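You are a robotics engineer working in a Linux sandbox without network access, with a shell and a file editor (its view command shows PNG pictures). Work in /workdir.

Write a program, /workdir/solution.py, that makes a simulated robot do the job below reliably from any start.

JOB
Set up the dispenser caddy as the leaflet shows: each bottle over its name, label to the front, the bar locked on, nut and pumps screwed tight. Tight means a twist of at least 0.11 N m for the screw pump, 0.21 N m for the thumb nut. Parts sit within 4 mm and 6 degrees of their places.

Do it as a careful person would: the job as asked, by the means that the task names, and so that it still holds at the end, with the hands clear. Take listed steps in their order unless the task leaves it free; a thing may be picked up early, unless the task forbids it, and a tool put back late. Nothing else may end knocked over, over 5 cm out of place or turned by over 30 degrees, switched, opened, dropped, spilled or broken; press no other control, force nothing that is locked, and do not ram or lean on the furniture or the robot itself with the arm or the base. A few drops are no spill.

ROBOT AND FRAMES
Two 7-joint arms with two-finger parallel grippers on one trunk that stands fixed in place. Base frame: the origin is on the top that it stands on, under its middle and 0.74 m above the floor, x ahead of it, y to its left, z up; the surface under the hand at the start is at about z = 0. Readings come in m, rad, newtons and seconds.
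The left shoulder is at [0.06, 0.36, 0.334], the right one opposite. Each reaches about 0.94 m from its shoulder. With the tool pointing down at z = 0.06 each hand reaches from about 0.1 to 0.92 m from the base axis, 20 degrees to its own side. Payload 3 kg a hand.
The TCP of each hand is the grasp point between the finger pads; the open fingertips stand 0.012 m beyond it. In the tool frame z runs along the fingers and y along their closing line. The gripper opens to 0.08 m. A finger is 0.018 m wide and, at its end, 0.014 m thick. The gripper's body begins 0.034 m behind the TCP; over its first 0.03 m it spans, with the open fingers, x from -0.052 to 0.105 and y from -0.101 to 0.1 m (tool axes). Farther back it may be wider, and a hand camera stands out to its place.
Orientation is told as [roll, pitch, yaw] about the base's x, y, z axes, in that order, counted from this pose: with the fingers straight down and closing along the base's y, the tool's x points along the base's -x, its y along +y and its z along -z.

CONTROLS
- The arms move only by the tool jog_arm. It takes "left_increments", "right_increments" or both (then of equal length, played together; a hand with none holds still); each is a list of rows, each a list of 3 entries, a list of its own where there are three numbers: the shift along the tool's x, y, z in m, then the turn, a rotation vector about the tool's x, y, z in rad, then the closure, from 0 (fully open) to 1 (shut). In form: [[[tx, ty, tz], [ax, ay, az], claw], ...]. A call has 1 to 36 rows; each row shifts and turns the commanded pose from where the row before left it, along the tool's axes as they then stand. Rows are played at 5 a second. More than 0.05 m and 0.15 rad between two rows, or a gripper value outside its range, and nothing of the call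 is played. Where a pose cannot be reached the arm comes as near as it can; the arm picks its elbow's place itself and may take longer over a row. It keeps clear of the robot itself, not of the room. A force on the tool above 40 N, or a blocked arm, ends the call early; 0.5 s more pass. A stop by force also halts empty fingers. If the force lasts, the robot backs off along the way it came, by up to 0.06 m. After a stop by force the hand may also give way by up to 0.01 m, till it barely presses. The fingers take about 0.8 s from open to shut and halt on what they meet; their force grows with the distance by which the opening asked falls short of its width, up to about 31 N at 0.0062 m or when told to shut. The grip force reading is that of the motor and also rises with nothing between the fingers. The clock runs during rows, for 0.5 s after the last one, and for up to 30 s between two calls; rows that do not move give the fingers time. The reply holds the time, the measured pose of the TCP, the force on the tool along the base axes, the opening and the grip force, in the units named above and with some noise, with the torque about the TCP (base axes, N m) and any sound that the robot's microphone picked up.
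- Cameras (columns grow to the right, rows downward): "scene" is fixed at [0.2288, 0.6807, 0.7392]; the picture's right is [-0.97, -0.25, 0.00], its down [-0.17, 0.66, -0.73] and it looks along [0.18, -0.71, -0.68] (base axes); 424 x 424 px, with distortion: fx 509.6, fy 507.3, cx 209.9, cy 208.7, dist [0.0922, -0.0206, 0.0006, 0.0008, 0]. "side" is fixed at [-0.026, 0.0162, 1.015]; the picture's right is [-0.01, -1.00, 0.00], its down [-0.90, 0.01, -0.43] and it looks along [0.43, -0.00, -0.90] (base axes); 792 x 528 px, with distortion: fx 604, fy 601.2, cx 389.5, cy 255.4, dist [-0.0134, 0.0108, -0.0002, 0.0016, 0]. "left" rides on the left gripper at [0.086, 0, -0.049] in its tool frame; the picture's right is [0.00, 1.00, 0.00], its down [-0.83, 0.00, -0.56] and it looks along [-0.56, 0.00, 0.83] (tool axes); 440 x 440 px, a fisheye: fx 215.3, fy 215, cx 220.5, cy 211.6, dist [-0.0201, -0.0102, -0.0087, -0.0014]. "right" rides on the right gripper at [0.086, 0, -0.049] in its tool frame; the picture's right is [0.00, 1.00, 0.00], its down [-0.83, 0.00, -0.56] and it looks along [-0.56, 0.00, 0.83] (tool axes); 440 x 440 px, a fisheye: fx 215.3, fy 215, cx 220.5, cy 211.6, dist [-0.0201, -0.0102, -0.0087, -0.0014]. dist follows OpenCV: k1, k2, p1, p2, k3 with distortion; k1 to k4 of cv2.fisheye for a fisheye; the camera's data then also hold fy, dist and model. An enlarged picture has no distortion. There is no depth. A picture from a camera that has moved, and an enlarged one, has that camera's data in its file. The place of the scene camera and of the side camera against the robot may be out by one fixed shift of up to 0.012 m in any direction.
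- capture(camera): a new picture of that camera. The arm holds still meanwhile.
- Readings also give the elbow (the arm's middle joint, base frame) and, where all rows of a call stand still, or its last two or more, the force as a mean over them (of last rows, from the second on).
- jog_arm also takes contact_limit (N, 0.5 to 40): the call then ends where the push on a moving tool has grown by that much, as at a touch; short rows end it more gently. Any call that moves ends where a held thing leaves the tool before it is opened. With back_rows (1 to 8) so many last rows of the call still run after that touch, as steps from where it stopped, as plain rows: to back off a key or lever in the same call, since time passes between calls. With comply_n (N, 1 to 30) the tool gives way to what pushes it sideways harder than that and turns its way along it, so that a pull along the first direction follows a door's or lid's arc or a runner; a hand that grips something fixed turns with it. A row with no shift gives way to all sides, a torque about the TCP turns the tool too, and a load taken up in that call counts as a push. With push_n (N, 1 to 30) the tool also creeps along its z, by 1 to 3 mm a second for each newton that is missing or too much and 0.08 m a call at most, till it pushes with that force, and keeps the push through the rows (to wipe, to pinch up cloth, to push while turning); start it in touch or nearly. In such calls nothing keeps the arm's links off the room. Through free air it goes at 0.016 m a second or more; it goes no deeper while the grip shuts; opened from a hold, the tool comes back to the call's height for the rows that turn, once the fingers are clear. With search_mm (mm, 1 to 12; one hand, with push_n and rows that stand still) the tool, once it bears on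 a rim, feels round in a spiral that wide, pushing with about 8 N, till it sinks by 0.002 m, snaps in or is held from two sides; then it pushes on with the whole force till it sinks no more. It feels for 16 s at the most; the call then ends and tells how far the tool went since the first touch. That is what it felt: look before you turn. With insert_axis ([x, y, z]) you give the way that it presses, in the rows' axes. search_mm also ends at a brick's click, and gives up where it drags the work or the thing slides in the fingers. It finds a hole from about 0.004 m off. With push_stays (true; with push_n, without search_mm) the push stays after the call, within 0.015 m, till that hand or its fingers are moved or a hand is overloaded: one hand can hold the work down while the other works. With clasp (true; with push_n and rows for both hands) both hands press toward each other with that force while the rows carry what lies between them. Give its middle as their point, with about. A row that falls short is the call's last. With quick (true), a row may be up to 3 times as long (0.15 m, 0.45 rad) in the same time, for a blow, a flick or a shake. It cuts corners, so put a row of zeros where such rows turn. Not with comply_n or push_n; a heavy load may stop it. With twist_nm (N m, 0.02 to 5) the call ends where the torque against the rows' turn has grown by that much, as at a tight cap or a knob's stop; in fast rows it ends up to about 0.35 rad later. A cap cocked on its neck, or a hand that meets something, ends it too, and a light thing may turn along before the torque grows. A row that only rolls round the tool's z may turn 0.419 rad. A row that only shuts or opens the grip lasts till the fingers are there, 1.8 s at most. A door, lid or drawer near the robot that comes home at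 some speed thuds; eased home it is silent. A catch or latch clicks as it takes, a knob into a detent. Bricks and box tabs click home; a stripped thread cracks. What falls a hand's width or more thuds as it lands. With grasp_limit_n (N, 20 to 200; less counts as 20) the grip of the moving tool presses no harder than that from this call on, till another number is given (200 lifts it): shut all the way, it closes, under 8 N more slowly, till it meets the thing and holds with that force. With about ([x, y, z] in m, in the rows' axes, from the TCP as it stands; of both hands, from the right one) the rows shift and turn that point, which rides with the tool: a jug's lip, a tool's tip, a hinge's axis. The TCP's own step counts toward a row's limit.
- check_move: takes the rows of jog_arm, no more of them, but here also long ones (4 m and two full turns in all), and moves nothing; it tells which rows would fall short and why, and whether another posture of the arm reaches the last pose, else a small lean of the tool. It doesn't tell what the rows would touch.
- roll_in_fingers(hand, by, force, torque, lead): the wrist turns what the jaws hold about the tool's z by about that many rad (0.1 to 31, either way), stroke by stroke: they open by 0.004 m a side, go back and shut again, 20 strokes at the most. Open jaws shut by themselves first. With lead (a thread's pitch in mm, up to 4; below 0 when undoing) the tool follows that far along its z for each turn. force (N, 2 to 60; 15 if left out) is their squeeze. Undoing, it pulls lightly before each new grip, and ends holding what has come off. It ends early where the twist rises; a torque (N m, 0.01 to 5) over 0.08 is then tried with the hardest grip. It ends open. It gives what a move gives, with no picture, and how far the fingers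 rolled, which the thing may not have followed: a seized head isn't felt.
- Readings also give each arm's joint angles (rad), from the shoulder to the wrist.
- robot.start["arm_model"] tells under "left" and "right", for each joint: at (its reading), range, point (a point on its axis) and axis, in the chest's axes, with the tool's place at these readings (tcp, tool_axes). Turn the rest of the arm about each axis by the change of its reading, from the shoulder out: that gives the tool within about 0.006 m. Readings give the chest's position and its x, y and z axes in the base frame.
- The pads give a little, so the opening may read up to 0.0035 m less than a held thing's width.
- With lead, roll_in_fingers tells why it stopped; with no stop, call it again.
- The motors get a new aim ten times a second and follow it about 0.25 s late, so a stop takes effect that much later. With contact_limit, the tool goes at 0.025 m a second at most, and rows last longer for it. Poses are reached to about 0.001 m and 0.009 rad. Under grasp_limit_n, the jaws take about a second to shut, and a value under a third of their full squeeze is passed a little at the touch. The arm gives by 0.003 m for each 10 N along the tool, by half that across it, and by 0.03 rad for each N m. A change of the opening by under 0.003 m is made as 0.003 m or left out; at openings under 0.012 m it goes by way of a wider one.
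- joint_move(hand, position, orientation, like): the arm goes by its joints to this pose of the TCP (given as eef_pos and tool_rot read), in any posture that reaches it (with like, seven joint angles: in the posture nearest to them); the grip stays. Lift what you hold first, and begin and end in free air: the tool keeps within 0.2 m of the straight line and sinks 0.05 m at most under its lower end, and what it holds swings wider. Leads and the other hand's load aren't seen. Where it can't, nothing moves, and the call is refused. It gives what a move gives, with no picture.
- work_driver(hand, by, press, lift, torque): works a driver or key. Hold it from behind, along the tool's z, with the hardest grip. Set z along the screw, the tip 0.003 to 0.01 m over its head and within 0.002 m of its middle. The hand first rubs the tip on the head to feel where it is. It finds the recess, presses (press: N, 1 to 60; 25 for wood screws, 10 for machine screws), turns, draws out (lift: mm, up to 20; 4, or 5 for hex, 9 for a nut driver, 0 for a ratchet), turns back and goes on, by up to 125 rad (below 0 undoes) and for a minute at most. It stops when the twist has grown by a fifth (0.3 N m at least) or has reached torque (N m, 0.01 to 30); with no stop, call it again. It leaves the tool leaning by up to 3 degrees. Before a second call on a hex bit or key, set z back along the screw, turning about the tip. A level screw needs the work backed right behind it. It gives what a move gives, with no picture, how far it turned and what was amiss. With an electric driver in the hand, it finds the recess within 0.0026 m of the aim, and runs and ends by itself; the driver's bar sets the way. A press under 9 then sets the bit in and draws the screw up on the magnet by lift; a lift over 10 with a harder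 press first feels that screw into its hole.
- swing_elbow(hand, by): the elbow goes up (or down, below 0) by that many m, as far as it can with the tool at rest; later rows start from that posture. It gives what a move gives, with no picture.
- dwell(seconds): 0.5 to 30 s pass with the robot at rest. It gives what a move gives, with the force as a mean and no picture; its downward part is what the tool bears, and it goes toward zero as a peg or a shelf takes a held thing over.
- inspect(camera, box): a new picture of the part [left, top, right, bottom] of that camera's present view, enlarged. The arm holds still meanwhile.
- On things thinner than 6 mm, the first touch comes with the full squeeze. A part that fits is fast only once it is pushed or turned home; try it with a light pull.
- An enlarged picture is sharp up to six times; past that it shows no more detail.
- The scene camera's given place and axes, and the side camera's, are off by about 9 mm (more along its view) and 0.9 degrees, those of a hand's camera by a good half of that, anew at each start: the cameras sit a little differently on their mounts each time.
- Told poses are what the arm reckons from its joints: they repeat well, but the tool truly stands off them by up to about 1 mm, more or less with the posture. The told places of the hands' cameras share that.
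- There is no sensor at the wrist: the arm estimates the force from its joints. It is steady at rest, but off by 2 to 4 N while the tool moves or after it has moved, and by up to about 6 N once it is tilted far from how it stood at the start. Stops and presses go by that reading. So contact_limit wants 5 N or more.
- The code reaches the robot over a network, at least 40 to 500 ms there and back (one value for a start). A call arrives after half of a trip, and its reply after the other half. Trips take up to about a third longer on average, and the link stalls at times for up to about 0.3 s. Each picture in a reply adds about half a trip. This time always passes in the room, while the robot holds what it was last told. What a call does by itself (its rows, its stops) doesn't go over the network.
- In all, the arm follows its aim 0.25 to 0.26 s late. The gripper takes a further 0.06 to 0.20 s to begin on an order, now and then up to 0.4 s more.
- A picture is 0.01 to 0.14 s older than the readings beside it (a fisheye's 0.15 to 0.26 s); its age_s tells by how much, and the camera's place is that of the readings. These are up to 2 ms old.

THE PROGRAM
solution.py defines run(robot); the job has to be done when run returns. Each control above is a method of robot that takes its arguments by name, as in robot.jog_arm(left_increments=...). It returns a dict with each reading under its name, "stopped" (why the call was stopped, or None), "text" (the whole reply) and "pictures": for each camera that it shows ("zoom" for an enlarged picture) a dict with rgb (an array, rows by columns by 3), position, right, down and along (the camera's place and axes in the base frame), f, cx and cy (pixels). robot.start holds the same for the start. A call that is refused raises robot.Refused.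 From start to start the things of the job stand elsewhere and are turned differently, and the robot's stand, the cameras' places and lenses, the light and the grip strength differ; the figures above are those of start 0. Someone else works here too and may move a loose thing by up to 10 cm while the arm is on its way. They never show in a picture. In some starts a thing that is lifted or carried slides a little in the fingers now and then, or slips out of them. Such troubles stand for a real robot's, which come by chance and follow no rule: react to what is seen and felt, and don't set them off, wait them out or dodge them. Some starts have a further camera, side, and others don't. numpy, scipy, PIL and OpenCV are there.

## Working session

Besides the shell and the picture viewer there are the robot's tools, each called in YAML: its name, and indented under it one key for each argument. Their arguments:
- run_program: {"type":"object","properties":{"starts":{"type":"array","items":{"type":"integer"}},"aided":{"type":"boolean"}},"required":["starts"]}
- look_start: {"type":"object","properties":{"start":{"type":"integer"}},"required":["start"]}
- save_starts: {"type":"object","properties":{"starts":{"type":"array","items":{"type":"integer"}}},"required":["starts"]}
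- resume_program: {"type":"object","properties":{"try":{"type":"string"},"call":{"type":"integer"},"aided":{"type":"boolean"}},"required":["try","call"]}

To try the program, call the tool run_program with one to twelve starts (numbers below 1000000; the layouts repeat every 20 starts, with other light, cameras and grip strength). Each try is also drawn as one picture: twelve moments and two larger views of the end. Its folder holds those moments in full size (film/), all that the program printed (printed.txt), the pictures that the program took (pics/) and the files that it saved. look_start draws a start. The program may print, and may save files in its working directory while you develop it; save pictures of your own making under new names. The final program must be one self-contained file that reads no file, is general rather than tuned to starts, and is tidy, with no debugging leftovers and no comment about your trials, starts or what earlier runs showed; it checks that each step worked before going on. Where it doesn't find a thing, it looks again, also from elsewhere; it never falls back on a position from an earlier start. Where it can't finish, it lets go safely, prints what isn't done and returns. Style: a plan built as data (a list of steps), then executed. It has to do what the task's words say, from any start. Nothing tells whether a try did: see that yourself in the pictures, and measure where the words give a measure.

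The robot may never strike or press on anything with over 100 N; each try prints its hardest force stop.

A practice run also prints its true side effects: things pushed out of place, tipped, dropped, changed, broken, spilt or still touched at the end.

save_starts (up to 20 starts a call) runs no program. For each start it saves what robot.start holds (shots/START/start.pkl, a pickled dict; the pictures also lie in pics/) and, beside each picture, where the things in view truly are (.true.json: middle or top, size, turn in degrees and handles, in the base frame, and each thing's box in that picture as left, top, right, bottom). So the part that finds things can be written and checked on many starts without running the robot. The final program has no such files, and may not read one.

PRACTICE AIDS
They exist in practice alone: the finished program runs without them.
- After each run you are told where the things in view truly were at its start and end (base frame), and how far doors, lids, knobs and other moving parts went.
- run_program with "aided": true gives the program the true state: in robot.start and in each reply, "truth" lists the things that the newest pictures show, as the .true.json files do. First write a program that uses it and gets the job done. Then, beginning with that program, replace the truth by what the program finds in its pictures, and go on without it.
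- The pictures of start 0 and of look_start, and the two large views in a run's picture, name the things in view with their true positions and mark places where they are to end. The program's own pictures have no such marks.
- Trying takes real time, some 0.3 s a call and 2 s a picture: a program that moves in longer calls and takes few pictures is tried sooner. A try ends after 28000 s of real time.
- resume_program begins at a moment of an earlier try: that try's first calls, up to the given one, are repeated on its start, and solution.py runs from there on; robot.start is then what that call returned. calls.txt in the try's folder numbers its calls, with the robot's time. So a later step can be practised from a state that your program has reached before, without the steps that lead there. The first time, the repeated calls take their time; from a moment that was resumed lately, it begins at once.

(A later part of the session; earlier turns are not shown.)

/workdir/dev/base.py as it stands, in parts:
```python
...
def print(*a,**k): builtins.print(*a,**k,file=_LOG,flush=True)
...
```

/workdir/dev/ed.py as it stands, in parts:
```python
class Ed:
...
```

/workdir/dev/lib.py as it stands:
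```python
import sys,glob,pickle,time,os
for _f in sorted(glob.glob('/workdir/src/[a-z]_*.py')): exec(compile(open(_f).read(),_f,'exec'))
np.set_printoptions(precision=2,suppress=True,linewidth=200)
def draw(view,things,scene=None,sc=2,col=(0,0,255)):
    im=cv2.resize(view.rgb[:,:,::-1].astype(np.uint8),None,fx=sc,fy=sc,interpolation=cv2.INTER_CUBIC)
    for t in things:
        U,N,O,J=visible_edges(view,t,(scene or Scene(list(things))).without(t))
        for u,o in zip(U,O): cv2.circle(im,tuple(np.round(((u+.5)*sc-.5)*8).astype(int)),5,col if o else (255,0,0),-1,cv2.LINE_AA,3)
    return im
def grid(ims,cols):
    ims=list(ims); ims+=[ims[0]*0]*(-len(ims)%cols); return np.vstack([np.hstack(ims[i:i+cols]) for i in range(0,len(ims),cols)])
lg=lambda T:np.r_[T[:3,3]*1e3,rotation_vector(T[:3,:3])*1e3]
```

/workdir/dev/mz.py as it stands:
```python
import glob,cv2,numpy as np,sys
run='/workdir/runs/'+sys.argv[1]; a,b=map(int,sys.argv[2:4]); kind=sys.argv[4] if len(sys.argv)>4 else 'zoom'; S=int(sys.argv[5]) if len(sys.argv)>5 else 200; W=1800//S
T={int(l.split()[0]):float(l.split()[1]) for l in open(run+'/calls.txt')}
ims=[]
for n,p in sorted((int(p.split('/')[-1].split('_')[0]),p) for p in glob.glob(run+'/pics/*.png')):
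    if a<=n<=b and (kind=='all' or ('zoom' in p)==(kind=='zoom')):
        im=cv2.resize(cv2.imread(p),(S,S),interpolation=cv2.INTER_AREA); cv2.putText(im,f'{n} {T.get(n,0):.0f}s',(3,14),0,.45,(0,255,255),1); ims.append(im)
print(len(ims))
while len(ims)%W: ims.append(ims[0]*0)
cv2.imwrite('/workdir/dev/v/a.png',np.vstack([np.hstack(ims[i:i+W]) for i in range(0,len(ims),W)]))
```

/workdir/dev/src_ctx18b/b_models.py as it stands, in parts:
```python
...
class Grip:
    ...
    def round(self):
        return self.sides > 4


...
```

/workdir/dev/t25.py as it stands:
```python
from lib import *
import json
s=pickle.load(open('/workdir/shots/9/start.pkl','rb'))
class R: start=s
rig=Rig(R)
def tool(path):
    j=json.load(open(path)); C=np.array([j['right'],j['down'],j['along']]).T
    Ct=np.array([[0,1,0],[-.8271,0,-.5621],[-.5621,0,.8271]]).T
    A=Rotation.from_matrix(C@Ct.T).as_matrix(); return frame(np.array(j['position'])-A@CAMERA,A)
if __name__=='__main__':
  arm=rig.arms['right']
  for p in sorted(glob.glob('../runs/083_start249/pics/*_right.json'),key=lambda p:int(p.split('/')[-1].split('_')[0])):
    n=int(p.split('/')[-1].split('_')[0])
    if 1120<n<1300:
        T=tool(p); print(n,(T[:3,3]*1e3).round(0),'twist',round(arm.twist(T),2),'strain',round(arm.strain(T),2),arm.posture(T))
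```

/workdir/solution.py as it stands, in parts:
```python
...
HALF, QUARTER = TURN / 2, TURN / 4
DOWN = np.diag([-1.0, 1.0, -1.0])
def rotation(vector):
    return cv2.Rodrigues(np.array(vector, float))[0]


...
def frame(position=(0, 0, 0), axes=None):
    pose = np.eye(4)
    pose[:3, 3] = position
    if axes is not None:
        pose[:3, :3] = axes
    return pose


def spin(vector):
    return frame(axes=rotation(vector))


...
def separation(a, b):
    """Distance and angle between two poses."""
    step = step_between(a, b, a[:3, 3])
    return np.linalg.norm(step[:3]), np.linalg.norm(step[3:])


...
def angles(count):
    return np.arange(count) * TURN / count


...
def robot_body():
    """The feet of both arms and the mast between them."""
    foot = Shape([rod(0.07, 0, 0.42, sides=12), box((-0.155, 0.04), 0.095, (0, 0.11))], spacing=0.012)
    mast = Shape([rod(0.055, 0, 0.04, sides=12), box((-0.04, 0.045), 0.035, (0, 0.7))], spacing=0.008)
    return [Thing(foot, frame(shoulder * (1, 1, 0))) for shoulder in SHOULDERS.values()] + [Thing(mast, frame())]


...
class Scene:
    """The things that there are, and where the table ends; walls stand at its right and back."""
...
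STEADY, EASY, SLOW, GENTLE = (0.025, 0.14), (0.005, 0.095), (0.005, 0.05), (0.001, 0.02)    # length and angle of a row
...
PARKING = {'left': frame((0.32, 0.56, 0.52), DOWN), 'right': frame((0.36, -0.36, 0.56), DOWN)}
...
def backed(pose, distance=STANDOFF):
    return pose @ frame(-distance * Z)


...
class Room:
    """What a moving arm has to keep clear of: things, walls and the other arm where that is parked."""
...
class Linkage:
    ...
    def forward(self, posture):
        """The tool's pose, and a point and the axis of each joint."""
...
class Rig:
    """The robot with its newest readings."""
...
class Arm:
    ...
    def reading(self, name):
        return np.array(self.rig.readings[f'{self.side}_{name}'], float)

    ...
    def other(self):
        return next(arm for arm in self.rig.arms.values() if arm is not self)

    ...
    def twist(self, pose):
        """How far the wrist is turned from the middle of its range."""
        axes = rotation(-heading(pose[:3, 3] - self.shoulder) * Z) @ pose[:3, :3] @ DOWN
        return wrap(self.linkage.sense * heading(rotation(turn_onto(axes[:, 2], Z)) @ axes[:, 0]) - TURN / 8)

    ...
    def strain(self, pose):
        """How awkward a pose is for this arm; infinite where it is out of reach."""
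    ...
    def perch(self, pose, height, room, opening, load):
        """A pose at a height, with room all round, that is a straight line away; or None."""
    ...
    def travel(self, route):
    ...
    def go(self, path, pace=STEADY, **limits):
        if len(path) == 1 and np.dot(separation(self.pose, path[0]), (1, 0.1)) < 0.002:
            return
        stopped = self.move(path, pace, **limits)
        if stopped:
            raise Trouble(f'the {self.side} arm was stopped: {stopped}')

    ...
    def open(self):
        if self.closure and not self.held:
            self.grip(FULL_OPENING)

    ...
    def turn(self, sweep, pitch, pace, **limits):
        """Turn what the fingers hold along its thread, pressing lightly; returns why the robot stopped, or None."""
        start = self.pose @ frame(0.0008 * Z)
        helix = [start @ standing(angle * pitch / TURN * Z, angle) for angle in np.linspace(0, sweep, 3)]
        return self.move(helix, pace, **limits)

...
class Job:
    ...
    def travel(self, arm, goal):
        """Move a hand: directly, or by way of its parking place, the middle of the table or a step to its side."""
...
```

```bash
cd /workdir/dev && OMP_NUM_THREADS=1 python3 mz.py 083_start262 505 740 all 180; awk '$1>=485 && $1<=690 {printf "%s:%s:%s ", $1,$2,substr($4,1,3)}' ../runs/083_start262/calls.txt
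```

```text
40
485:815.7:cap 486:816.0:ins 487:827.6:che 488:827.9:che 489:828.1:che 490:829.5:jog 491:830.8:dwe 492:836.0:joi 493:837.5:jog 494:838.8:dwe 495:839.0:cap 496:839.3:ins 497:844.4:jog 498:845.5:jog 499:846.6:jog 500:847.9:jog 501:849.2:dwe 502:851.1:jog 503:851.4:che 504:852.8:jog 505:854.5:dwe 506:855.6:jog 507:857.0:dwe 508:858.2:jog 509:861.4:jog 510:862.3:jog 511:864.9:joi 512:867.8:joi 513:869.3:jog 514:870.6:dwe 515:872.0:dwe 516:872.2:cap 517:875.0:joi 518:876.3:dwe 519:876.5:cap 520:879.2:joi 521:881.1:joi 522:882.8:joi 523:884.1:dwe 524:884.3:cap 525:887.0:joi 526:888.3:dwe 527:888.5:cap 528:903.9:che 529:906.5:joi 530:909.0:joi 531:910.3:dwe 532:910.5:cap 533:910.8:ins 534:911.4:che 535:917.1:joi 536:918.4:dwe 537:918.6:cap 538:918.9:ins 539:943.2:che 540:947.6:che 541:953.0:joi 542:955.0:joi 543:955.2:che 544:956.6:che 545:957.2:che 546:957.4:che 547:957.7:che 548:957.9:che 549:958.1:che 550:958.3:che 551:958.5:che 552:988.8:che 553:990.4:che 554:990.6:che 555:990.8:che 556:992.9:jog 557:994.2:dwe 558:996.4:joi 559:998.4:joi 560:1000.3:joi 561:1001.5:jog 562:1002.8:dwe 563:1003.0:cap 564:1003.4:ins 565:1007.5:jog 566:1008.6:jog 567:1009.8:jog 568:1011.1:dwe 569:1013.4:jog 570:1015.1:dwe 571:1016.2:jog 572:1017.5:dwe 573:1018.8:jog 574:1022.0:jog 575:1023.5:jog 576:1025.0:joi 577:1026.8:joi 578:1028.6:joi 579:1030.3:jog 580:1031.6:dwe 581:1032.9:dwe 582:1033.1:cap 583:1035.2:joi 584:1036.5:dwe 585:1036.8:cap 586:1039.0:joi 587:1041.0:joi 588:1042.8:joi 589:1044.2:dwe 590:1044.4:cap 591:1046.5:joi 592:1047.8:dwe 593:1048.0:cap 594:1062.2:che 595:1064.5:joi 596:1066.8:joi 597:1068.2:dwe 598:1068.4:cap 599:1068.7:ins 600:1069.2:che 601:1072.2:joi 602:1075.2:joi 603:1076.5:dwe 604:1076.7:cap 605:1077.0:ins 606:1098.0:che 607:1098.2:che 608:1098.4:che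 609:1099.8:jog 610:1101.1:dwe 611:1103.4:joi 612:1105.6:joi 613:1106.9:jog 614:1108.2:dwe 615:1108.4:cap 616:1108.7:ins 617:1113.0:jog 618:1114.1:jog 619:1115.3:jog 620:1116.6:jog 621:1117.9:dwe 622:1120.4:jog 623:1120.8:che 624:1122.5:jog 625:1124.2:joi 626:1125.9:joi 627:1127.6:joi 628:1129.3:joi 629:1131.0:jog 630:1132.2:jog 631:1133.3:jog 632:1139.6:jog 633:1140.7:jog 634:1142.0:dwe 635:1143.3:jog 636:1146.6:jog 637:1146.9:che 638:1149.3:joi 639:1150.6:jog 640:1151.9:dwe 641:1153.2:dwe 642:1153.4:cap 643:1153.8:ins 644:1154.3:che 645:1159.3:joi 646:1160.7:dwe 647:1160.9:cap 648:1161.2:ins 649:1170.9:che 650:1171.1:che 651:1171.3:che 652:1172.7:jog 653:1174.0:dwe 654:1176.7:joi 655:1178.9:joi 656:1180.2:dwe 657:1180.4:cap 658:1180.7:ins 659:1184.8:jog 660:1185.9:jog 661:1187.0:jog 662:1188.1:jog 663:1189.5:dwe 664:1192.0:jog 665:1192.4:che 666:1194.7:jog 667:1196.3:dwe 668:1198.0:joi 669:1199.6:joi 670:1201.5:joi 671:1202.8:dwe 672:1203.0:cap 673:1205.0:joi 674:1206.3:dwe 675:1206.5:cap 676:1209.2:joi 677:1211.1:joi 678:1212.7:joi 679:1214.4:jog 680:1215.7:dwe 681:1217.0:dwe 682:1217.2:cap 683:1219.9:joi 684:1221.2:dwe 685:1221.4:cap 686:1232.0:che 687:1233.5:joi 688:1235.0:joi 689:1236.0:jog 690:1237.3:dwe 
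```

View /workdir/dev/v/a.png

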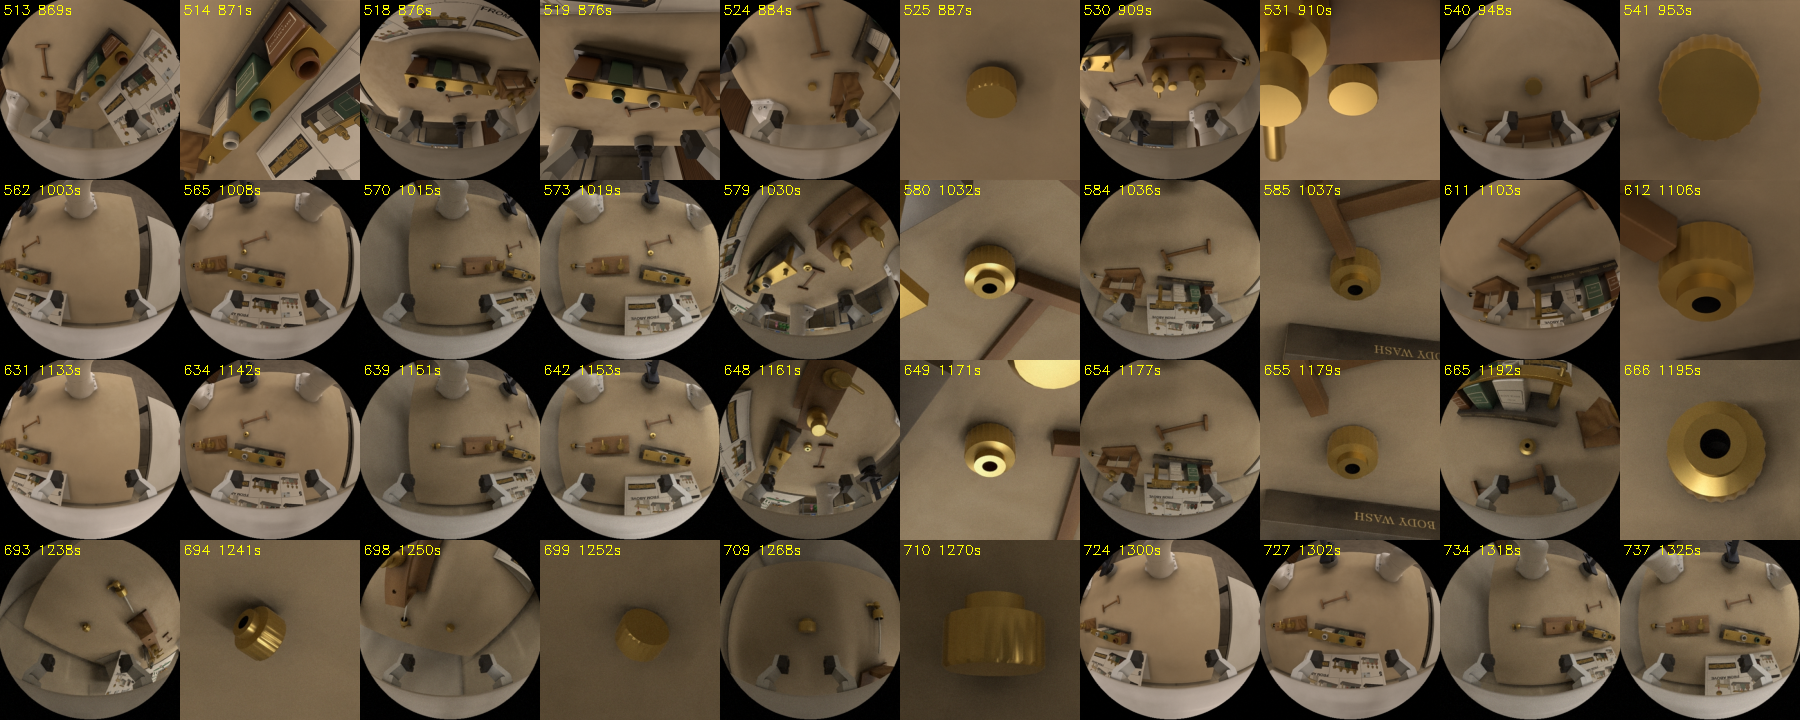

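```bash
cd /workdir && grep -n "class Scene" -A62 src/c_vision.py; cd dev; cat runsim.sh; sed -n 1,200p sim.py | head -120
```

```text
export OMP_NUM_THREADS=1; cd /workdir/dev; M=$1; (timeout 570 python3 sim.py $M 13 1 2 3 4 10 11 12 14 0 > /tmp/s1.txt 2>&1 & timeout 570 python3 sim.py $M 5 6 7 8 9 15 16 17 18 19 > /tmp/s2.txt 2>&1; wait); cat /tmp/s1.txt /tmp/s2.txt | cut -c1-330
"""kinematic stand-in: sim.py [-m] starts"""
import sys; sys.path.insert(0,"/workdir/dev")
exec(open("/workdir/dev/lib.py").read()); from t8 import layout
RIGHT={0:-.602,2:-.602,4:-.558,7:-.718,8:-.682,10:-.502,14:-.594,15:-.606,16:-.61,17:-.566,19:-.642,13:-.606}
class Fake:
    class Refused(Exception): pass
    def __init__(s,n):
        s.start=pickle.load(open(f'/workdir/shots/{n}/start.pkl','rb')); s.calls=0
    def set(s,side,pose,q=None):
        a=s.job.rig.arms[side]; q=a.posture(pose) if q is None else q; s.calls+=1
        r={'stopped':None,'text':'',f'{side}_eef_pos':pose[:3,3],f'{side}_tool_rot':Rotation.from_matrix(pose[:3,:3]@DOWN).as_euler('xyz')}
        if q is None: 0 and print('   !no IK',side,pose[:3,3])
        else:
            r[f'{side}_joint angles']=q; P=a.linkage.forward(q)[1]; r[f'{side}_elbow']=P[3]
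            s.miny=min(getattr(s,'miny',1),P[2:5,1].min()-s.job.scene.right)
        return r
    def jog_arm(s,left_increments=None,right_increments=None,**k):
        side='left' if left_increments else 'right'; a=s.job.rig.arms[side]; pose=a.pose
        for t,w,c in left_increments or right_increments: pose=pose@frame(t,rotation(w))
        r=s.set(side,pose); w=(1-c)*.08
        if c==1: w=a.held_width if a.held else s.target
        r[f'{side}_gripper_width']=w; r['stopped']='torque' if 'twist_nm' in k and s.job.nut.goals[0].turned>37.9 else None; return r
    def joint_move(s,hand,position,orientation,like): return s.set(hand,frame(position,Rotation.from_euler('xyz',orientation).as_matrix()@DOWN),np.array(like))
    def check_move(s,**k): return dict(text='every row is in reach')
    def dwell(s,**k): return dict(stopped=None)
    def roll_in_fingers(s,hand,**k):
        p=s.job.rig.arms[hand].pose; p[2,3]=.1185; return dict(s.set(hand,p),text='rose to the torque')
class V:
    def __init__(s,a): s.eye=apply(a.pose,CAMERA); s.detail=None
swivelled=lambda t,*a:t.pose
Arm.look=lambda a,p=None:V(a)
read_label=lambda *a:True
calibrate=lambda *a:0
Scene.find_sides=lambda *a:None
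class J(Job):
    def take_stock(j,views,items,slack,anew=None):
        for it in items:
            if it.pose is None: it.pose=j.truth[it]
        if j.rest.pose is None: j.rest.pose=j.rest0
    def refit(j,*a,**k): pass
    def approach(j,arm,part,grasp):
        j.rig.robot.target=part.width(grasp); return Job.approach(j,arm,part,grasp)
    def check_all(j): j.views_of(j.caddy,2,j.arms); j.leave()
    def watch(j,part,view):
        part.pose[2,3]=max(part.pose[2,3],.108 if part.name=='pump' else .104); o=inverse(j.caddy.pose)@part.pose
        if part.name=='pump' and part.goals[0].turned>12.62: o=standing(o[:3,3],part.goals[0].first_yaw-12.62); part.pose=j.caddy.pose@o
        return o
    def plan_stroke(j,*a):
        r=Job.plan_stroke(j,*a); j.log[-1]+=r[0].side[0]; return r
    def plan_pick(j,part,f=1):
        if f>1: j.log.append('FINE')
        t=time.time(); r=Job.plan_pick(j,part,f)
        if not r: return
        gp=hand_fits(r[0],part.pose@r[1],part.opening(r[1]),Room(j.scene)); j.log+=[f'[{gp*1e3:.1f}]']*int(gp<.003); j.log.append(f"{part.name[:4]}:{r[0].side[0]}{np.degrees(HALF-tilt_of(part.pose@r[1])):.0f}"+(f'({time.time()-t:.0f}s)' if time.time()-t>15 else '')+('/slide' if len(r[2])>1 else '')+('/LEN' if part.grip(r[1]) is part.pinch else '/TUBE' if r[1][2,3]<-.015 else '/NECK' if part.sides==4 and part.grip(r[1]).round else '')); return r
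    def draw_out(j,part):
        p=part.pose; j.rig.robot.target=0; t=time.time(); Job.draw_out(j,part); j.log.append(f'DRAW{np.linalg.norm(p[:3,3]-part.pose[:3,3])*100:.0f}({time.time()-t:.0f}s)')
    def set_down(j,arm,place):
        r=Job.set_down(j,arm,place); j.placed=(arm.held,place.pose); j.log[-1]+='>'+(place.anchor.name[:4] if place.anchor else 'TABLE')+f"{np.degrees(HALF-tilt_of(arm.pose)):.0f}"; return r
    def deliver(j,*a):
        Job.deliver(j,*a); it,P=j.placed; it.pose=P
        if it is j.nut and -.5<P[2,2]<-.1: it.pose=frame(P[:3,3]*(1,1,0)+.0148*Z,rotation(turn_onto(P[:3,2],P[:3,2]*(1,1,0)))@P[:3,:3])
def setup(n,seed=0,move=False):
    rng=np.random.default_rng(n+100*seed); rb=Fake(n); j=J(rb); rb.job=j; j.log=[]; T=layout(n); j.truth={}; j.scene.right=RIGHT.get(n,-.58); j.scene.left=.65
    names={'dispenser caddy':[j.caddy],'pump stand':[j.stand],'leaflet':[j.leaflet],'locking bar':[j.bar],'thumb nut':[j.nut],'screw pump':list(j.pumps),**{k+' bottle':[b] for k,b in j.bottles.items()}}; lie=[]
    for t in T:
        if names.get(t['name']):
            it=names[t['name']].pop()
            if t['tilt']>20: lie.append((it,t)); continue
            P=standing(0*Z,np.radians(t['yaw'])); it.pose=shifted(P,np.array(t['centre'])-apply(P,it.shape.middle))
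            if abs(it.pose[2,3])<.0011: it.pose[2,3]=0
    if j.nut.pose is None: j.nut.pose=frame((.26,-.2,0))
    for it in names['screw pump']: lie.append((it,dict(centre=[.3,-.35,0])))
    j.rest.pose=j.rest0=j.bar.pose@frame((.005,0,-REST_TOP))
    for it,t in lie:
        room=Room(j.scene)
        for k in range(300):
            if t['centre'][2]>.018 and t['centre'][2]<.03:
                rest=lying(it.shape,PUMP_ROLL*float(os.environ.get('SG',-1))); z=np.array([.33,-.944,0]); P=standing(0*Z,heading(z)-heading(rest[:3,2]))@rest; it.pose=shifted(P,(np.array(t['centre'])+rng.normal(size=3)*k*.0001-apply(P,(it.shape.low+it.shape.high)/2))*(1,1,0)+.008*Z)
                if room.gap(it)>-.001: break
                continue
            rest=it.rests[rng.integers(2)]; P=standing(0*Z,np.radians(t.get('yaw',0))-heading(rest[:3,0]) if k<20 and not move else rng.uniform(0,TURN))@rest; it.pose=shifted(P,(np.array(t['centre'])+rng.normal(size=3)*k*.0004-apply(P,(it.shape.low+it.shape.high)/2))*(1,1,0))
            if room.gap(it)>.0005: break
    if move and seed%2==0: j.nut.pose=j.nut.pose@j.nut.rests[1]
    if move:
        for it in rng.choice([*j.bottles.values(),j.nut,j.caddy,j.stand][:5],2,replace=False):
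            room,p0=Room(j.scene.without(it)),it.pose
            for k in range(100):
                it.pose=nudged(p0,np.r_[rng.uniform(.03,.1)*compass(rng.uniform(0,TURN)),0,0,rng.normal()*.3],it.middle)
                if room.gap(it)>.015: break
            else: it.pose=p0
    for it in j.items: j.truth[it]=it.pose; it.pose=None
    j.rest.pose=None; return j,rb
def trial(n,seed=0,move=False):
    j,rb=setup(n,seed,move); t0=time.time(); msg='OK'
    try:
        for step in PLAN:
            for names in step.names: getattr(j,step.action.__name__)(*names)
    except Trouble as e: msg=f'TROUBLE {step.task.format(*names)[:25]}: {e}'
    print(n,msg,f'{time.time()-t0:.0f}s calls {rb.calls} wall {rb.miny:.2f}',' '.join(j.log),flush=True); return j
if __name__=='__main__':
    A=sys.argv[1:]; seed=int(A.pop(0)[2:]) if A[0].startswith('-m') else 0
    for n in map(int,A): j=trial(n,seed,seed>0)
```

```bash
cd /workdir/dev && cat > t27.py <<'E'
from t25 import *
for n in (665,693,698,709):
    for p in glob.glob(f'../runs/083_start262/pics/{n}_*.json'): print(n,p[-10:],(tool(p)[:3,3]*1e3).round(0), (tool(p)[:3,2]).round(2))
E
OMP_NUM_THREADS=1 python3 t27.py; cat drop.py drops.sh | head -90
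```

```text
665 right.json [275.   1.  70.] [ 0.71  0.   -0.71]
693 right.json [ 452. -482.  194.] [ 0.14  0.15 -0.98]
698 right.json [ 491. -285.  195.] [ 0.08 -0.18 -0.98]
709 right.json [ 544. -344.   68.] [ 0.01 -0.71 -0.71]
"""drop.py KIND first count : a part is dropped somewhere on its way; can the planner go on?"""
import sys; __name__='x'; exec(open('sim.py').read())
ATTEMPTS=0 if sys.argv[1] in("bar","nut") else -2
kind,first,count=sys.argv[1],int(sys.argv[2]),int(sys.argv[3])
def dropped(seed):
    rng=np.random.default_rng(seed); n=seed%20; j,rb=setup(n); j.take_stock([],j.items,0); j.scene.back=max(t.corners[:,0].max() for t in (j.caddy,j.leaflet))
    for a in j.arms: j.rig.readings.update(rb.set(a.side,PARKING[a.side]))
    B=list(j.bottles.values()); rng.shuffle(B); done=B[:rng.integers(3)] if kind=='bottle' else B+[j.bar]*(kind!='bar')+[j.nut]*(kind=='pump')
    for p in done: j.fit_in(p,p.goals[0].offset)
    part={'bottle':B[2],'bar':j.bar,'nut':j.nut,'pump':j.pumps[0]}[kind]; room=Room(j.scene.without(part)); p0=part.middle
    seen=[]; P0=part.pose; old=Arm.follow_load
    def fl(a):
        old(a)
        if a.held is part and lowest(part.shape,part.pose)>.02: seen.append(part.pose)
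    Arm.follow_load=fl; Arm.look=lambda a,p=None:([fl(a) for _ in range(3)],V(a))[1]
    if kind=='pump':
        nm=list(POCKETS); rng.shuffle(nm); k=rng.integers(3); up=[p for p in j.pumps if tilt_of(p.pose)<.1]
        for p,name in list(zip(up,nm))[:k]: j.fit_in(p,standing((POCKETS[name],0,COLLAR_TIGHT),0))
        j.left=[n for n in nm if not any(p.name=='pump' and abs(o[0,3]-POCKETS[n])<.01 for p,o in j.fitted.items())]; part=j.pump_for(j.left[0]); room=Room(j.scene.without(part))
    j.bring(lambda:part); Arm.follow_load=old; Arm.look=lambda a,p=None:V(a); j.log=[]; part.tries=[]
    for a in j.arms: j.rig.readings.update(rb.set(a.side,PARKING[a.side]))
    Q=seen[rng.integers(len(seen))]
    for k in range(4000):
        c=apply(Q,part.shape.middle)+rng.normal(size=3)*({'bar':.008,'nut':.04}.get(kind,.03)+k*.0002)
        rest=part.rests[1]@spin(rng.integers(4)*QUARTER*Z) if kind=='bottle' else part.rests[0] if kind=='bar' else part.rests[rng.integers(min(3,len(part.rests)))]
        P=spin((heading(Q[:3,0])+rng.normal()*(.1+k*.002) if kind=='bar' else rng.uniform(0,TURN))*Z)@rest; part.pose=shifted(P,(c-apply(P,part.shape.middle))*(1,1,0))
        inside=min(t.shape.distance(apply(inverse(t.pose),apply(part.pose,part.shape.skin))).min() for t in room.scene.things)
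        if room.gap(part)>.0005 and inside>0: break
    j.truth[part]=part.pose; return j,part,room,done
if sys.argv[0]=='drop.py':
  for seed in range(first,first+count):
    j,part,room,done=dropped(seed); t0=time.time(); msg='OK'; d=f'{part.middle} z{part.pose[:3,2]} gap {room.gap(part)*1e3:.0f}'
    step=replace(PLAN[{'bottle':1,'bar':2,'nut':3,'pump':4}[kind]]); said=[]
    if kind=='bottle': step.names=sorted([(n,) for n,b in j.bottles.items() if b not in done],key=lambda n:j.bottles[n[0]] is part)
    if kind=='nut': step.action=lambda j:j.bring(lambda:part)
    if kind=='pump': step.names=[(n,) for n in j.left]; step.action=lambda j,n:j.fit_in(j.bring(lambda:j.pump_for(n)),j.necks[n].offset)
    _p=print; print=lambda *a:said.append(str(a[-1])[:40]) if a[0]!='done:' else 0
    left=carry_out(j,step); print=_p
    if said: msg=('FAIL ' if left else 'ok ')+f'{set(said)} {d}'
    print(seed,msg,f'{time.time()-t0:.0f}s',' '.join(j.log),flush=True)
# drops.sh KIND count [first]
export SG=1 OMP_NUM_THREADS=1; cd /workdir/dev; F=${3:-0}; (timeout 570 python3 drop.py $1 $F $2 > /tmp/d1.txt 2>&1 & timeout 570 python3 drop.py $1 $((F+$2)) $2 > /tmp/d2.txt 2>&1; wait); cat /tmp/d1.txt /tmp/d2.txt > /tmp/d_$1.txt; echo "$(grep -c ' OK \| ok ' /tmp/d_$1.txt) of $(wc -l < /tmp/d_$1.txt) ok, $(grep -c DRAW /tmp/d_$1.txt) with draws"; grep -v ' OK ' /tmp/d_$1.txt | cut -c1-200
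```

```bash
cd /workdir && grep -n "class Scene" -A60 src/*.py | cut -d: -f2- | cut -c1-170 | sed 's/^src[^ ]*py-//' ; grep -h -B1 -A3 "^ *[0-9]* OK" /tmp/s1.txt /tmp/s2.txt 2>/dev/null | cut -c1-260 | head -24
```

```text
16:class Scene:
17-    """The things that there are, and where the table ends; walls stand at its right and back."""
 list
 float = 0.85
 float = -0.85
 float = 0.78
22-
23-    @property

25-        return [thing for thing in self.members if thing.pose is not None]
26-

28-        return replace(self, members=[thing for thing in self.members if thing not in things])
29-

31-        x, y = points[..., 0], points[..., 1]
32-        return (x > margin - 0.04) & (x < self.back - margin) & (y > self.right + margin) & (y < self.left - margin)
33-

35-        """The share of a shape's surface that is in or at other things."""
36-        points = apply(pose, shape.skin)
37-        distances = [thing.shape.distance(apply(inverse(thing.pose), points)) for thing in self.things]
38-        return np.mean(np.min(distances, 0) < 0.004)
39-

41-        """The height of what lies under a point."""
42-        return max(point[2] - min(thing.entry(point, -Z[None], 0)[0] for thing in self.things), 0)
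43-

45-        xs, ys = np.arange(0.2, 0.45, 0.004), np.arange(-0.85, 0.85, 0.004)
, :, 0]
2])

49-            seen = view.sees(grid.reshape(-1, 3), self.things).reshape(votes.shape)
50-            votes += seen * (sample(view.materials['table'], view.project(grid)) - 0.55)
51-        across = np.cumsum(votes.sum(0))
52-        self.right, self.left = ys[across.argmin()], ys[across.argmax()]
53-
54-
55-@dataclass

 np.ndarray = None
 float = 0.0      # what the picture gains by the thing
 float = -1.0   # the same per area: from 1 down to -1, where its place is plainly empty
 float = 0.0      # the share of its silhouette that has the right colour
 float = 0.0       # about how much of it the views show
 float = 0.0    # the share of its outline that lies on edges
 np.ndarray = None
64-
65-    @property

67-        return (max(self.score, 0) + 1e-4 * self.good) * (0.2 + self.outline)
68-
69-    @property

71-        """Enough to believe in a thing wherever it turns up."""
72-        return self.support > 0.1 and self.match > 0.42 and self.outline > 0.33
73-
74-    @property

76-        """Enough to believe in a thing that was expected here."""
13 OK 23s calls 472 wall 0.14 sham:l30>cadd30 cond:r30>cadd30 body:r15>cadd15 bar:r15>cadd15 nut:r15>cadd15rrrrrrrrrrrrrrr pump:r0>cadd0rrrrrr pump:r0>cadd0rrrrrr pump:r0>cadd0rrrrrr
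1 OK 51s calls 539 wall 0.10 sham:l45>TABLE45 sham:l15>cadd15 cond:l45>cadd45 body:l0>cadd0 [1.5] bar:l0>cadd0 nut:l0>cadd0lllllllllllllll pump:l15>cadd15llllll pump:l0>cadd0llllll pump:r30/TUBE>TABLE16 pump:r45>pump45 pump:l0>cadd0llllll
2 OK 79s calls 566 wall 0.09 sham:l45>cadd45 cond:l45(46s)>TABLE45 cond:l30>TABLE60 cond:l0>cadd0 body:r15>cadd15 bar:r0>cadd0 nut:l0>cadd0lllllllllllllll pump:r15>cadd15rlllll pump:r0>cadd0rrrrrr pump:r30>pump60 pump:r0>cadd0rrrrrr
3 OK 37s calls 523 wall 0.12 sham:l30>TABLE30 sham:l15>cadd15 cond:r15>cadd15 body:l15>cadd15 bar:l15>cadd15 nut:l15>cadd15lllllllllllllll pump:l15>cadd15llllll pump:l0>cadd0llllll pump:r30>pump60 pump:r0>cadd0rrrrrr
4 OK 45s calls 535 wall 0.09 sham:l45>TABLE45 sham:l15>cadd15 cond:r15>cadd15 body:l15>cadd15 bar:r15>cadd15 nut:r15>cadd15rrrrrrrrrrrrrrr pump:r15>cadd15rrrrrr pump:r15>cadd15rlllll [2.0] pump:r30/LEN>TABLE30 pump:r45>cadd45rrrrrr
10 OK 39s calls 565 wall 0.01 sham:l15>cadd15 cond:r30>cadd30 body:l15>cadd15 bar:r0>TABLE0 bar:r0>cadd0 nut:l30>cadd30rrrrrrrrrrrrrrr pump:r15>cadd15rrrrrr pump:r0>cadd0llllll pump:r45>pump45 pump:r0>cadd0llllll
11 OK 35s calls 535 wall 0.10 sham:l30>cadd30 cond:l45>TABLE45 cond:l0>cadd0 body:l30>cadd30 [1.5] bar:r0>cadd0 nut:l15>cadd15lllllllllllllll pump:r15>cadd15rlllll pump:r15>cadd15rlllll pump:r45>pump45 pump:l15>cadd15llllll
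12 OK 27s calls 486 wall 0.15 sham:l15>cadd15 [1.7] cond:l30>cadd30 body:l15>cadd15 bar:r0>cadd0 nut:l15>cadd15lllllllllllllll pump:r15>cadd15rrrrrr pump:r0>cadd0rrrrrr pump:r0>cadd0rrrrrr
14 OK 36s calls 502 wall 0.08 sham:l0>cadd0 cond:l30>cadd30 body:l0>cadd0 bar:l0>cadd0 nut:l15>cadd15lllllllllllllll pump:r15>cadd15rlllll pump:r15>cadd15rrrrrr [1.5] pump:r15/LEN>TABLE15 pump:r45>cadd45rrrrrr
0 OK 46s calls 548 wall 0.11 sham:l0>cadd0 cond:r30>cadd30 body:l0>cadd0 [1.5] bar:l0>cadd0 nut:l15>cadd15lllllllllllllll pump:r0>cadd0rlllll pump:r30>pump60 pump:r0>cadd0rlllll [1.7] pump:l30/LEN>TABLE30 pump:r45>cadd45rrrrrr
--
5 OK 28s calls 480 wall 0.10 sham:l0>cadd0 cond:l30>cadd30 body:l0>cadd0 bar:l15>cadd15 nut:l0>cadd0lllllllllllllll pump:l0>cadd0llllll pump:l0>cadd0llllll pump:r45>cadd45rlllll
6 OK 45s calls 532 wall 0.06 sham:r30>cadd30 cond:l30>cadd30 body:l0>cadd0 bar:l0>cadd0 nut:l15>cadd15lllllllllllllll pump:r15>cadd15rlllll pump:r15>cadd15rrrrrr pump:r15>TABLE20 pump:r45>pump45 pump:l15>cadd15llllll
7 OK 33s calls 522 wall 0.13 sham:l45>cadd45 cond:r15>cadd15 body:r0>cadd0 bar:l15>cadd15 nut:r45>cadd45rrrrrrrrrrrrrrr pump:r45>cadd45rlllll pump:r45>cadd45rrrrrr [2.3] pump:r30/TUBE>TABLE30 pump:r45>cadd45rrrrrr
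8 OK 27s calls 503 wall 0.07 sham:l15>cadd15 cond:l15>cadd15 body:l0>cadd0 bar:l0>cadd0 nut:r30>cadd30rrrrrrrrrrrrrrr pump:r0>cadd0rrrrrr pump:r0>cadd0rrrrrr pump:r45>pump45 pump:r0>cadd0rrrrrr
9 OK 21s calls 481 wall 0.12 sham:l30>cadd30 cond:r15>cadd15 body:r15>cadd15 bar:r15>cadd15 nut:l15>cadd15lllllllllllllll pump:r15>cadd15rrrrrr pump:r15>cadd15rrrrrr pump:r15>cadd15rrrrrr
15 OK 26s calls 494 wall 0.06 sham:l30>cadd30 cond:r15>cadd15 body:r0>cadd0 bar:r0>cadd0 [1.9] nut:r15>cadd15rrrrrrrrrrrrrrr pump:r15>cadd15rlllll pump:r0>cadd0rlllll pump:r45>cadd45rrrrrr
16 OK 47s calls 550 wall 0.12 sham:l45>cadd45 cond:l30>cadd30 body:l0>cadd0 [1.5] bar:l0>TABLE0 bar:l0>cadd0 nut:l15>cadd15lllllllllllllll pump:r15>cadd15rrrrrr pump:r15>cadd15rrrrrr pump:r15/TUBE>TABLE22 [2.0] pump:l45>pump45 pump:r15>cadd15llllll
17 OK 30s calls 508 wall 0.05 sham:l45>TABLE45 sham:l0>cadd0 cond:l45>cadd45 body:l15>cadd15 bar:l15>cadd15 nut:l15>cadd15lllllllllllllll pump:r15>cadd15rlllll pump:l0>cadd0llllll pump:r45>cadd45rlllll
18 OK 22s calls 484 wall 0.06 sham:l0>cadd0 cond:r15>cadd15 body:l0>cadd0 bar:l0>cadd0 nut:r15>cadd15rrrrrrrrrrrrrrr pump:r0>cadd0rrrrrr pump:r0>cadd0rrrrrr pump:r0>cadd0rrrrrr
19 OK 45s calls 491 wall 0.12 sham:l30>cadd30 cond:r15>cadd15 body:l0>cadd0 bar:l0>cadd0 FINE nut:l15>cadd15lllllllllllllll pump:r15>cadd15rlllll pump:r15>cadd15rrrrrr [1.6] pump:r45>cadd45rrrrrr
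```

```bash
cd /workdir/dev && cat > /tmp/p1.py <<'E'
from ed import Ed
e=Ed('e')
e('''    def route(self, start, goal, room, opening, load=None):
        """The lowest clear way, or None: straight to a first pose, by the joints to the last but one, straight on."""
        for height in (0, 0.08, 0.13, 0.17) * room.complete + (0.21, 0.26, 0.31, 0.37, 0.44):
            last = self.perch(goal, height, room, opening, load)
            first = last is not None and self.perch(start, height, room, opening, load)
''','''    def headroom(self, start):
        """The least height for swinging off from a pose: undoing a large drift of the upper arm makes the tool dip."""
        drifted = abs(self.reading('joint angles')[2]) > 0.7 and separation(start, self.pose)[0] < 0.01
        return min(start[2, 3] + 0.08, 0.3) if drifted else 0

    def route(self, start, goal, room, opening, load=None):
        """The lowest clear way, or None: straight to a first pose, by the joints to the last but one, straight on."""
        for height in (0, 0.08, 0.13, 0.17) * room.complete + (0.21, 0.26, 0.31, 0.37, 0.44):
            last = self.perch(goal, height, room, opening, load)
            first = last is not None and self.perch(start, max(height, self.headroom(start)), room, opening, load)
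''')
E
cat ed.py; PYTHONPATH=. python3 /tmp/p1.py; diff -r ../src src_ctx18b
cat > exp_posture.py <<'E'

def run(robot):
    np.set_printoptions(precision=2, suppress=True, linewidth=200)
    class Spy:
        Refused = robot.Refused
        start = robot.start
        def __getattr__(s, name):
            def f(**k):
                H = k.get('hand')
                if name == 'joint_move': q = rig.arms[H].reading('joint angles')
                r = getattr(robot, name)(**k)
                if name == 'joint_move':
                    way = np.array([rig.arms[H].linkage.forward(x)[0][:3, 3] for x in np.linspace(q, r[H+'_joint angles'], 17)])
                    print(H[0], q[:3], '->', np.array(r[H+'_joint angles'][:3]), 'z', (way[[0, -1], 2] * 1e3).round(), 'low', round(1e3 * way[:, 2].min()), (r.get('stopped') or '')[:16])
                return r
            return f
    rig = Rig(Spy())
    room = Room(Scene(robot_body()))
    for H, spot, n, tw in (('right', (0.371, -0.002, 0.197), 8, 1.07), ('right', (0.371, -0.002, 0.19), 5, 2.0), ('left', (0.371, 0.002, 0.197), 6, 1.07)):
        arm = rig.arms[H]
        arm.other.travel(arm.other.route(arm.other.pose, PARKING[arm.other.side], room, 0.08))
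        print('spot', H, spot)
        yaw = min(angles(360), key=lambda y: abs(arm.twist(frame(spot, rotation(y * Z) @ DOWN)) - tw))
        ready = frame(spot, rotation(yaw * Z) @ DOWN)
        for i in range(n):
            arm.travel(arm.route(arm.pose, ready, room, 0.04))
            arm.go([backed(ready, -0.055)])
            arm.turn(HALF, 0.003, STEADY)
            arm.go([backed(arm.pose, 0.055)])
E
cd ..; cat src/[a-z]_*.py dev/exp_posture.py > solution.py
```

```text
class Ed:
    def __init__(s,name): s.p='/workdir/'+(name if '/' in name else __import__('glob').glob(f'/workdir/src/{name}_*.py')[0][9:]); s.s=open(s.p).read()
    def __call__(s,a,b):
        assert a in s.s,'NOT FOUND: '+a; s.s=s.s.replace(a,b); s.save()
    def between(s,a,b,new):
        i=s.s.index(a); k=s.s.index(b,i) if b else len(s.s); s.s=s.s[:i]+new+s.s[k:]; s.save()
    def save(s): open(s.p,'w').write(s.s)
diff -r ../src/e_arm.py src_ctx18b/e_arm.py
211,215d210
<     def headroom(self, start):
<         """The least height for swinging off from a pose: undoing a large drift of the upper arm makes the tool dip."""
<         drifted = abs(self.reading('joint angles')[2]) > 0.7 and separation(start, self.pose)[0] < 0.01
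<         return min(start[2, 3] + 0.08, 0.3) if drifted else 0
< 
220c215
<             first = last is not None and self.perch(start, max(height, self.headroom(start)), room, opening, load)
---
>             first = last is not None and self.perch(start, height, room, opening, load)
```

run_program:
  starts: [249]

```text
start 249: the program crashed; ended at 215 s after 78 calls; force stops 0; side effects: none; picture: runs/086_start249/film.png
truly, at the start (base frame, m): dispenser caddy middle [0.37, -0.022, 0.059], turned -118.0 degrees; shampoo bottle middle [0.315, 0.293, 0.056], turned -78.0 degrees; conditioner bottle middle [0.181, 0.167, 0.056], turned -40.0 degrees; body wash bottle middle [0.271, 0.195, 0.056], turned -110.0 degrees; locking bar middle [0.171, -0.071, 0.015], turned -61.0 degrees; screw pump middle [0.351, -0.266, 0.076], turned -75.0 degrees; screw pump middle [0.376, -0.326, 0.076], turned -67.0 degrees; screw pump middle [0.402, -0.386, 0.076], turned -59.0 degrees; thumb nut middle [0.161, -0.229, 0.011], turned -112.0 degrees; leaflet middle [0.601, 0.023, 0.133], turned -92.0 degrees; pump stand middle [0.385, -0.323, 0.047], turned -67.0 degrees
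truly, at the end (base frame, m): dispenser caddy middle [0.37, -0.022, 0.059], turned -118.0 degrees; shampoo bottle middle [0.315, 0.293, 0.056], turned -78.0 degrees; conditioner bottle middle [0.181, 0.167, 0.056], turned -40.0 degrees; body wash bottle middle [0.271, 0.195, 0.056], turned -110.0 degrees; locking bar middle [0.171, -0.071, 0.015], turned -61.0 degrees; screw pump middle [0.351, -0.266, 0.076], turned -75.0 degrees; screw pump middle [0.376, -0.326, 0.076], turned -67.0 degrees; screw pump middle [0.402, -0.386, 0.076], turned -59.0 degrees; thumb nut middle [0.161, -0.229, 0.011], turned -112.0 degrees; leaflet middle [0.601, 0.023, 0.133], turned -92.0 degrees; bar rest middle [0.174, -0.076, 0.006], turned -61.0 degrees; pump stand middle [0.385, -0.323, 0.047], turned -67.0 degrees
.07] z [194. 197.] low 194 
r [ 1.07 -0.   -0.21] -> [ 0.99 -0.01 -0.13] z [194. 197.] low 194 
r [ 1.25 -0.   -0.39] -> [ 1.25 -0.   -0.39] z [194. 194.] low 194 
r [ 1.25 -0.   -0.39] -> [ 1.15 -0.01 -0.29] z [194. 197.] low 194 
r [ 1.41  0.   -0.55] -> [ 1.41  0.   -0.55] z [194. 194.] low 194 
r [ 1.41  0.   -0.55] -> [ 1.28 -0.01 -0.43] z [194. 197.] low 194 
r [ 1.64 -0.21 -0.78] -> [ 0.83 -0.15  0.02] z [275. 274.] low 274 
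r [ 0.83 -0.15  0.02] -> [ 0.9  -0.01 -0.04] z [274. 198.] low 198 
r [ 1.08  0.   -0.22] -> [ 1.   -0.01 -0.14] z [194. 196.] low 194 
r [ 1.26 -0.   -0.4 ] -> [ 1.26 -0.   -0.4 ] z [195. 195.] low 195 
r [ 1.26 -0.   -0.4 ] -> [ 1.16 -0.01 -0.3 ] z [195. 196.] low 195 
l [-0.68 -0.7   0.02] -> [-0.65 -0.7  -0.  ] z [521. 520.] low 520 
spot right (0.371, -0.002, 0.19)
r [ 1.43  0.   -0.57] -> [ 1.43  0.   -0.57] z [195. 195.] low 195 
r [ 1.43  0.   -0.57] -> [ 1.24  0.01 -0.39] z [195. 190.] low 190 
r [ 1.67 -0.2  -0.8 ] -> [ 0.85 -0.13  0.01] z [268. 267.] low 267 
r [ 0.85 -0.13  0.01] -> [ 0.89  0.01 -0.03] z [267. 190.] low 190 
r [ 1.1   0.02 -0.24] -> [ 0.99  0.01 -0.13] z [186. 191.] low 186 
r [ 1.27  0.02 -0.41] -> [ 1.27  0.02 -0.41] z [187. 187.] low 187 
r [ 1.27  0.02 -0.41] -> [ 1.13  0.01 -0.27] z [187. 190.] low 187 
r [ 1.49  0.02 -0.63] -> [ 1.49  0.02 -0.63] z [187. 187.] low 187 
r [ 1.49  0.02 -0.63] -> [ 1.32  0.01 -0.46] z [187. 190.] low 187 
r [ 1.8  -0.22 -0.93] -> [ 0.85 -0.13  0.01] z [266. 266.] low 266 
r [ 0.85 -0.13  0.01] -> [ 0.43 -0.44 -0.  ] z [266. 426.] low 266 
r [ 0.43 -0.44 -0.  ] -> [ 0.   -0.75 -0.  ] z [426. 559.] low 426 
spot left (0.371, 0.002, 0.197)
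l [-0.65 -0.7  -0.  ] -> [-0.14 -0.47 -0.01] z [520. 423.] low 423 
l [-0.14 -0.47 -0.01] -> [ 0.35 -0.24  0.01] z [423. 312.] low 312 
l [ 0.35 -0.24  0.01] -> [ 0.74 -0.01  0.12] z [312. 197.] low 197 
Traceback (most recent call last):
  File "solution.py", line 2388, in run
    arm.turn(HALF, 0.003, STEADY)
    ~~~~~~~~^^^^^^^^^^^^^^^^^^^^^
  File "solution.py", line 1437, in turn
    return self.move(helix, pace, **limits)
           ~~~~~~~~~^^^^^^^^^^^^^^^^^^^^^^^
  File "solution.py", line 1384, in move
    raise Trouble(f'the {self.side} arm cannot get there')
<run_path>.Trouble: the left arm cannot get there
```

```bash
cd /workdir && cp dev/final_v6.py solution.py && cut -c1-130 runs/086_start249/printed.txt | head -30
```

```text
l [0.41 0.23 0.08] -> [-0.07 -0.24 -0.01] z [289. 438.] low 289 
l [-0.07 -0.24 -0.01] -> [-0.68 -0.7   0.02] z [438. 520.] low 438 
spot right (0.371, -0.002, 0.197)
r [-0.17 -0.31  0.03] -> [ 0.33 -0.16  0.02] z [298. 249.] low 249 
r [ 0.33 -0.16  0.02] -> [ 0.62 -0.01  0.24] z [249. 197.] low 197 
r [ 0.84 -0.    0.02] -> [ 0.79 -0.01  0.07] z [194. 197.] low 194 
r [ 1.07 -0.   -0.21] -> [ 0.99 -0.01 -0.13] z [194. 197.] low 194 
r [ 1.25 -0.   -0.39] -> [ 1.25 -0.   -0.39] z [194. 194.] low 194 
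r [ 1.25 -0.   -0.39] -> [ 1.15 -0.01 -0.29] z [194. 197.] low 194 
r [ 1.41  0.   -0.55] -> [ 1.41  0.   -0.55] z [194. 194.] low 194 
r [ 1.41  0.   -0.55] -> [ 1.28 -0.01 -0.43] z [194. 197.] low 194 
r [ 1.64 -0.21 -0.78] -> [ 0.83 -0.15  0.02] z [275. 274.] low 274 
r [ 0.83 -0.15  0.02] -> [ 0.9  -0.01 -0.04] z [274. 198.] low 198 
r [ 1.08  0.   -0.22] -> [ 1.   -0.01 -0.14] z [194. 196.] low 194 
r [ 1.26 -0.   -0.4 ] -> [ 1.26 -0.   -0.4 ] z [195. 195.] low 195 
r [ 1.26 -0.   -0.4 ] -> [ 1.16 -0.01 -0.3 ] z [195. 196.] low 195 
l [-0.68 -0.7   0.02] -> [-0.65 -0.7  -0.  ] z [521. 520.] low 520 
spot right (0.371, -0.002, 0.19)
r [ 1.43  0.   -0.57] -> [ 1.43  0.   -0.57] z [195. 195.] low 195 
r [ 1.43  0.   -0.57] -> [ 1.24  0.01 -0.39] z [195. 190.] low 190 
r [ 1.67 -0.2  -0.8 ] -> [ 0.85 -0.13  0.01] z [268. 267.] low 267 
r [ 0.85 -0.13  0.01] -> [ 0.89  0.01 -0.03] z [267. 190.] low 190 
r [ 1.1   0.02 -0.24] -> [ 0.99  0.01 -0.13] z [186. 191.] low 186 
r [ 1.27  0.02 -0.41] -> [ 1.27  0.02 -0.41] z [187. 187.] low 187 
r [ 1.27  0.02 -0.41] -> [ 1.13  0.01 -0.27] z [187. 190.] low 187 
r [ 1.49  0.02 -0.63] -> [ 1.49  0.02 -0.63] z [187. 187.] low 187 
r [ 1.49  0.02 -0.63] -> [ 1.32  0.01 -0.46] z [187. 190.] low 187 
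r [ 1.8  -0.22 -0.93] -> [ 0.85 -0.13  0.01] z [266. 266.] low 266 
r [ 0.85 -0.13  0.01] -> [ 0.43 -0.44 -0.  ] z [266. 426.] low 266 
r [ 0.43 -0.44 -0.  ] -> [ 0.   -0.75 -0.  ] z [426. 559.] low 426 
```

```bash
cd /workdir && cmp solution.py dev/final_v6.py && echo "solution = v6"; diff -rq src dev/src_ctx18b; cd dev && cat > t28.py <<'E'
from t25 import *
for H,spot in (('right',(0.371,-0.002,0.197)),('left',(0.371,0.002,0.197))):
    arm=rig.arms[H]; print(H,'sense',arm.linkage.sense,'j7 range',arm.linkage.low[6],arm.linkage.high[6])
    for tw in (1.07,-2.07):
        yaw=min(angles(360),key=lambda y:abs(arm.twist(frame(spot,rotation(y*Z)@DOWN))-tw)); ready=frame(spot,rotation(yaw*Z)@DOWN)
        P=[ready@spin(a*Z) for a in np.linspace(0,HALF,7)]
        print('  start twist',tw,'twists',np.round([arm.twist(p) for p in P],2),'worst strain',max(arm.strain(p) for p in P))
E
OMP_NUM_THREADS=1 python3 t28.py
```

```text
solution = v6
Files src/e_arm.py and dev/src_ctx18b/e_arm.py differ
right sense 1.0 j7 range -3.64774 2.07694
  start twist 1.07 twists [ 1.06  0.54  0.02 -0.51 -1.03 -1.55 -2.08] worst strain 0.28385488338136644
  start twist -2.07 twists [-2.08 -2.6  -3.12  2.64  2.11  1.59  1.06] worst strain inf
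left sense -1.0 j7 range -3.64774 2.07694
  start twist 1.07 twists [ 1.06  1.59  2.11  2.64 -3.12 -2.6  -2.08] worst strain inf
  start twist -2.07 twists [-2.08 -1.55 -1.03 -0.51  0.02  0.54  1.06] worst strain 0.28385488338136644
```

```bash
cd /workdir && python3 - <<'E'
p='dev/exp_posture.py'; s=open(p).read()
a=s.index("(('right', (0.371"); b=s.index(":\n        arm = rig.arms[H]")
open(p,'w').write(s[:a]+"(('left', (0.371, 0.002, 0.197), 9, -2.07), ('left', (0.371, 0.002, 0.19), 6, -1.2))"+s[b:])
E
cat src/[a-z]_*.py dev/exp_posture.py > solution.py
```

```text
(no output)
```

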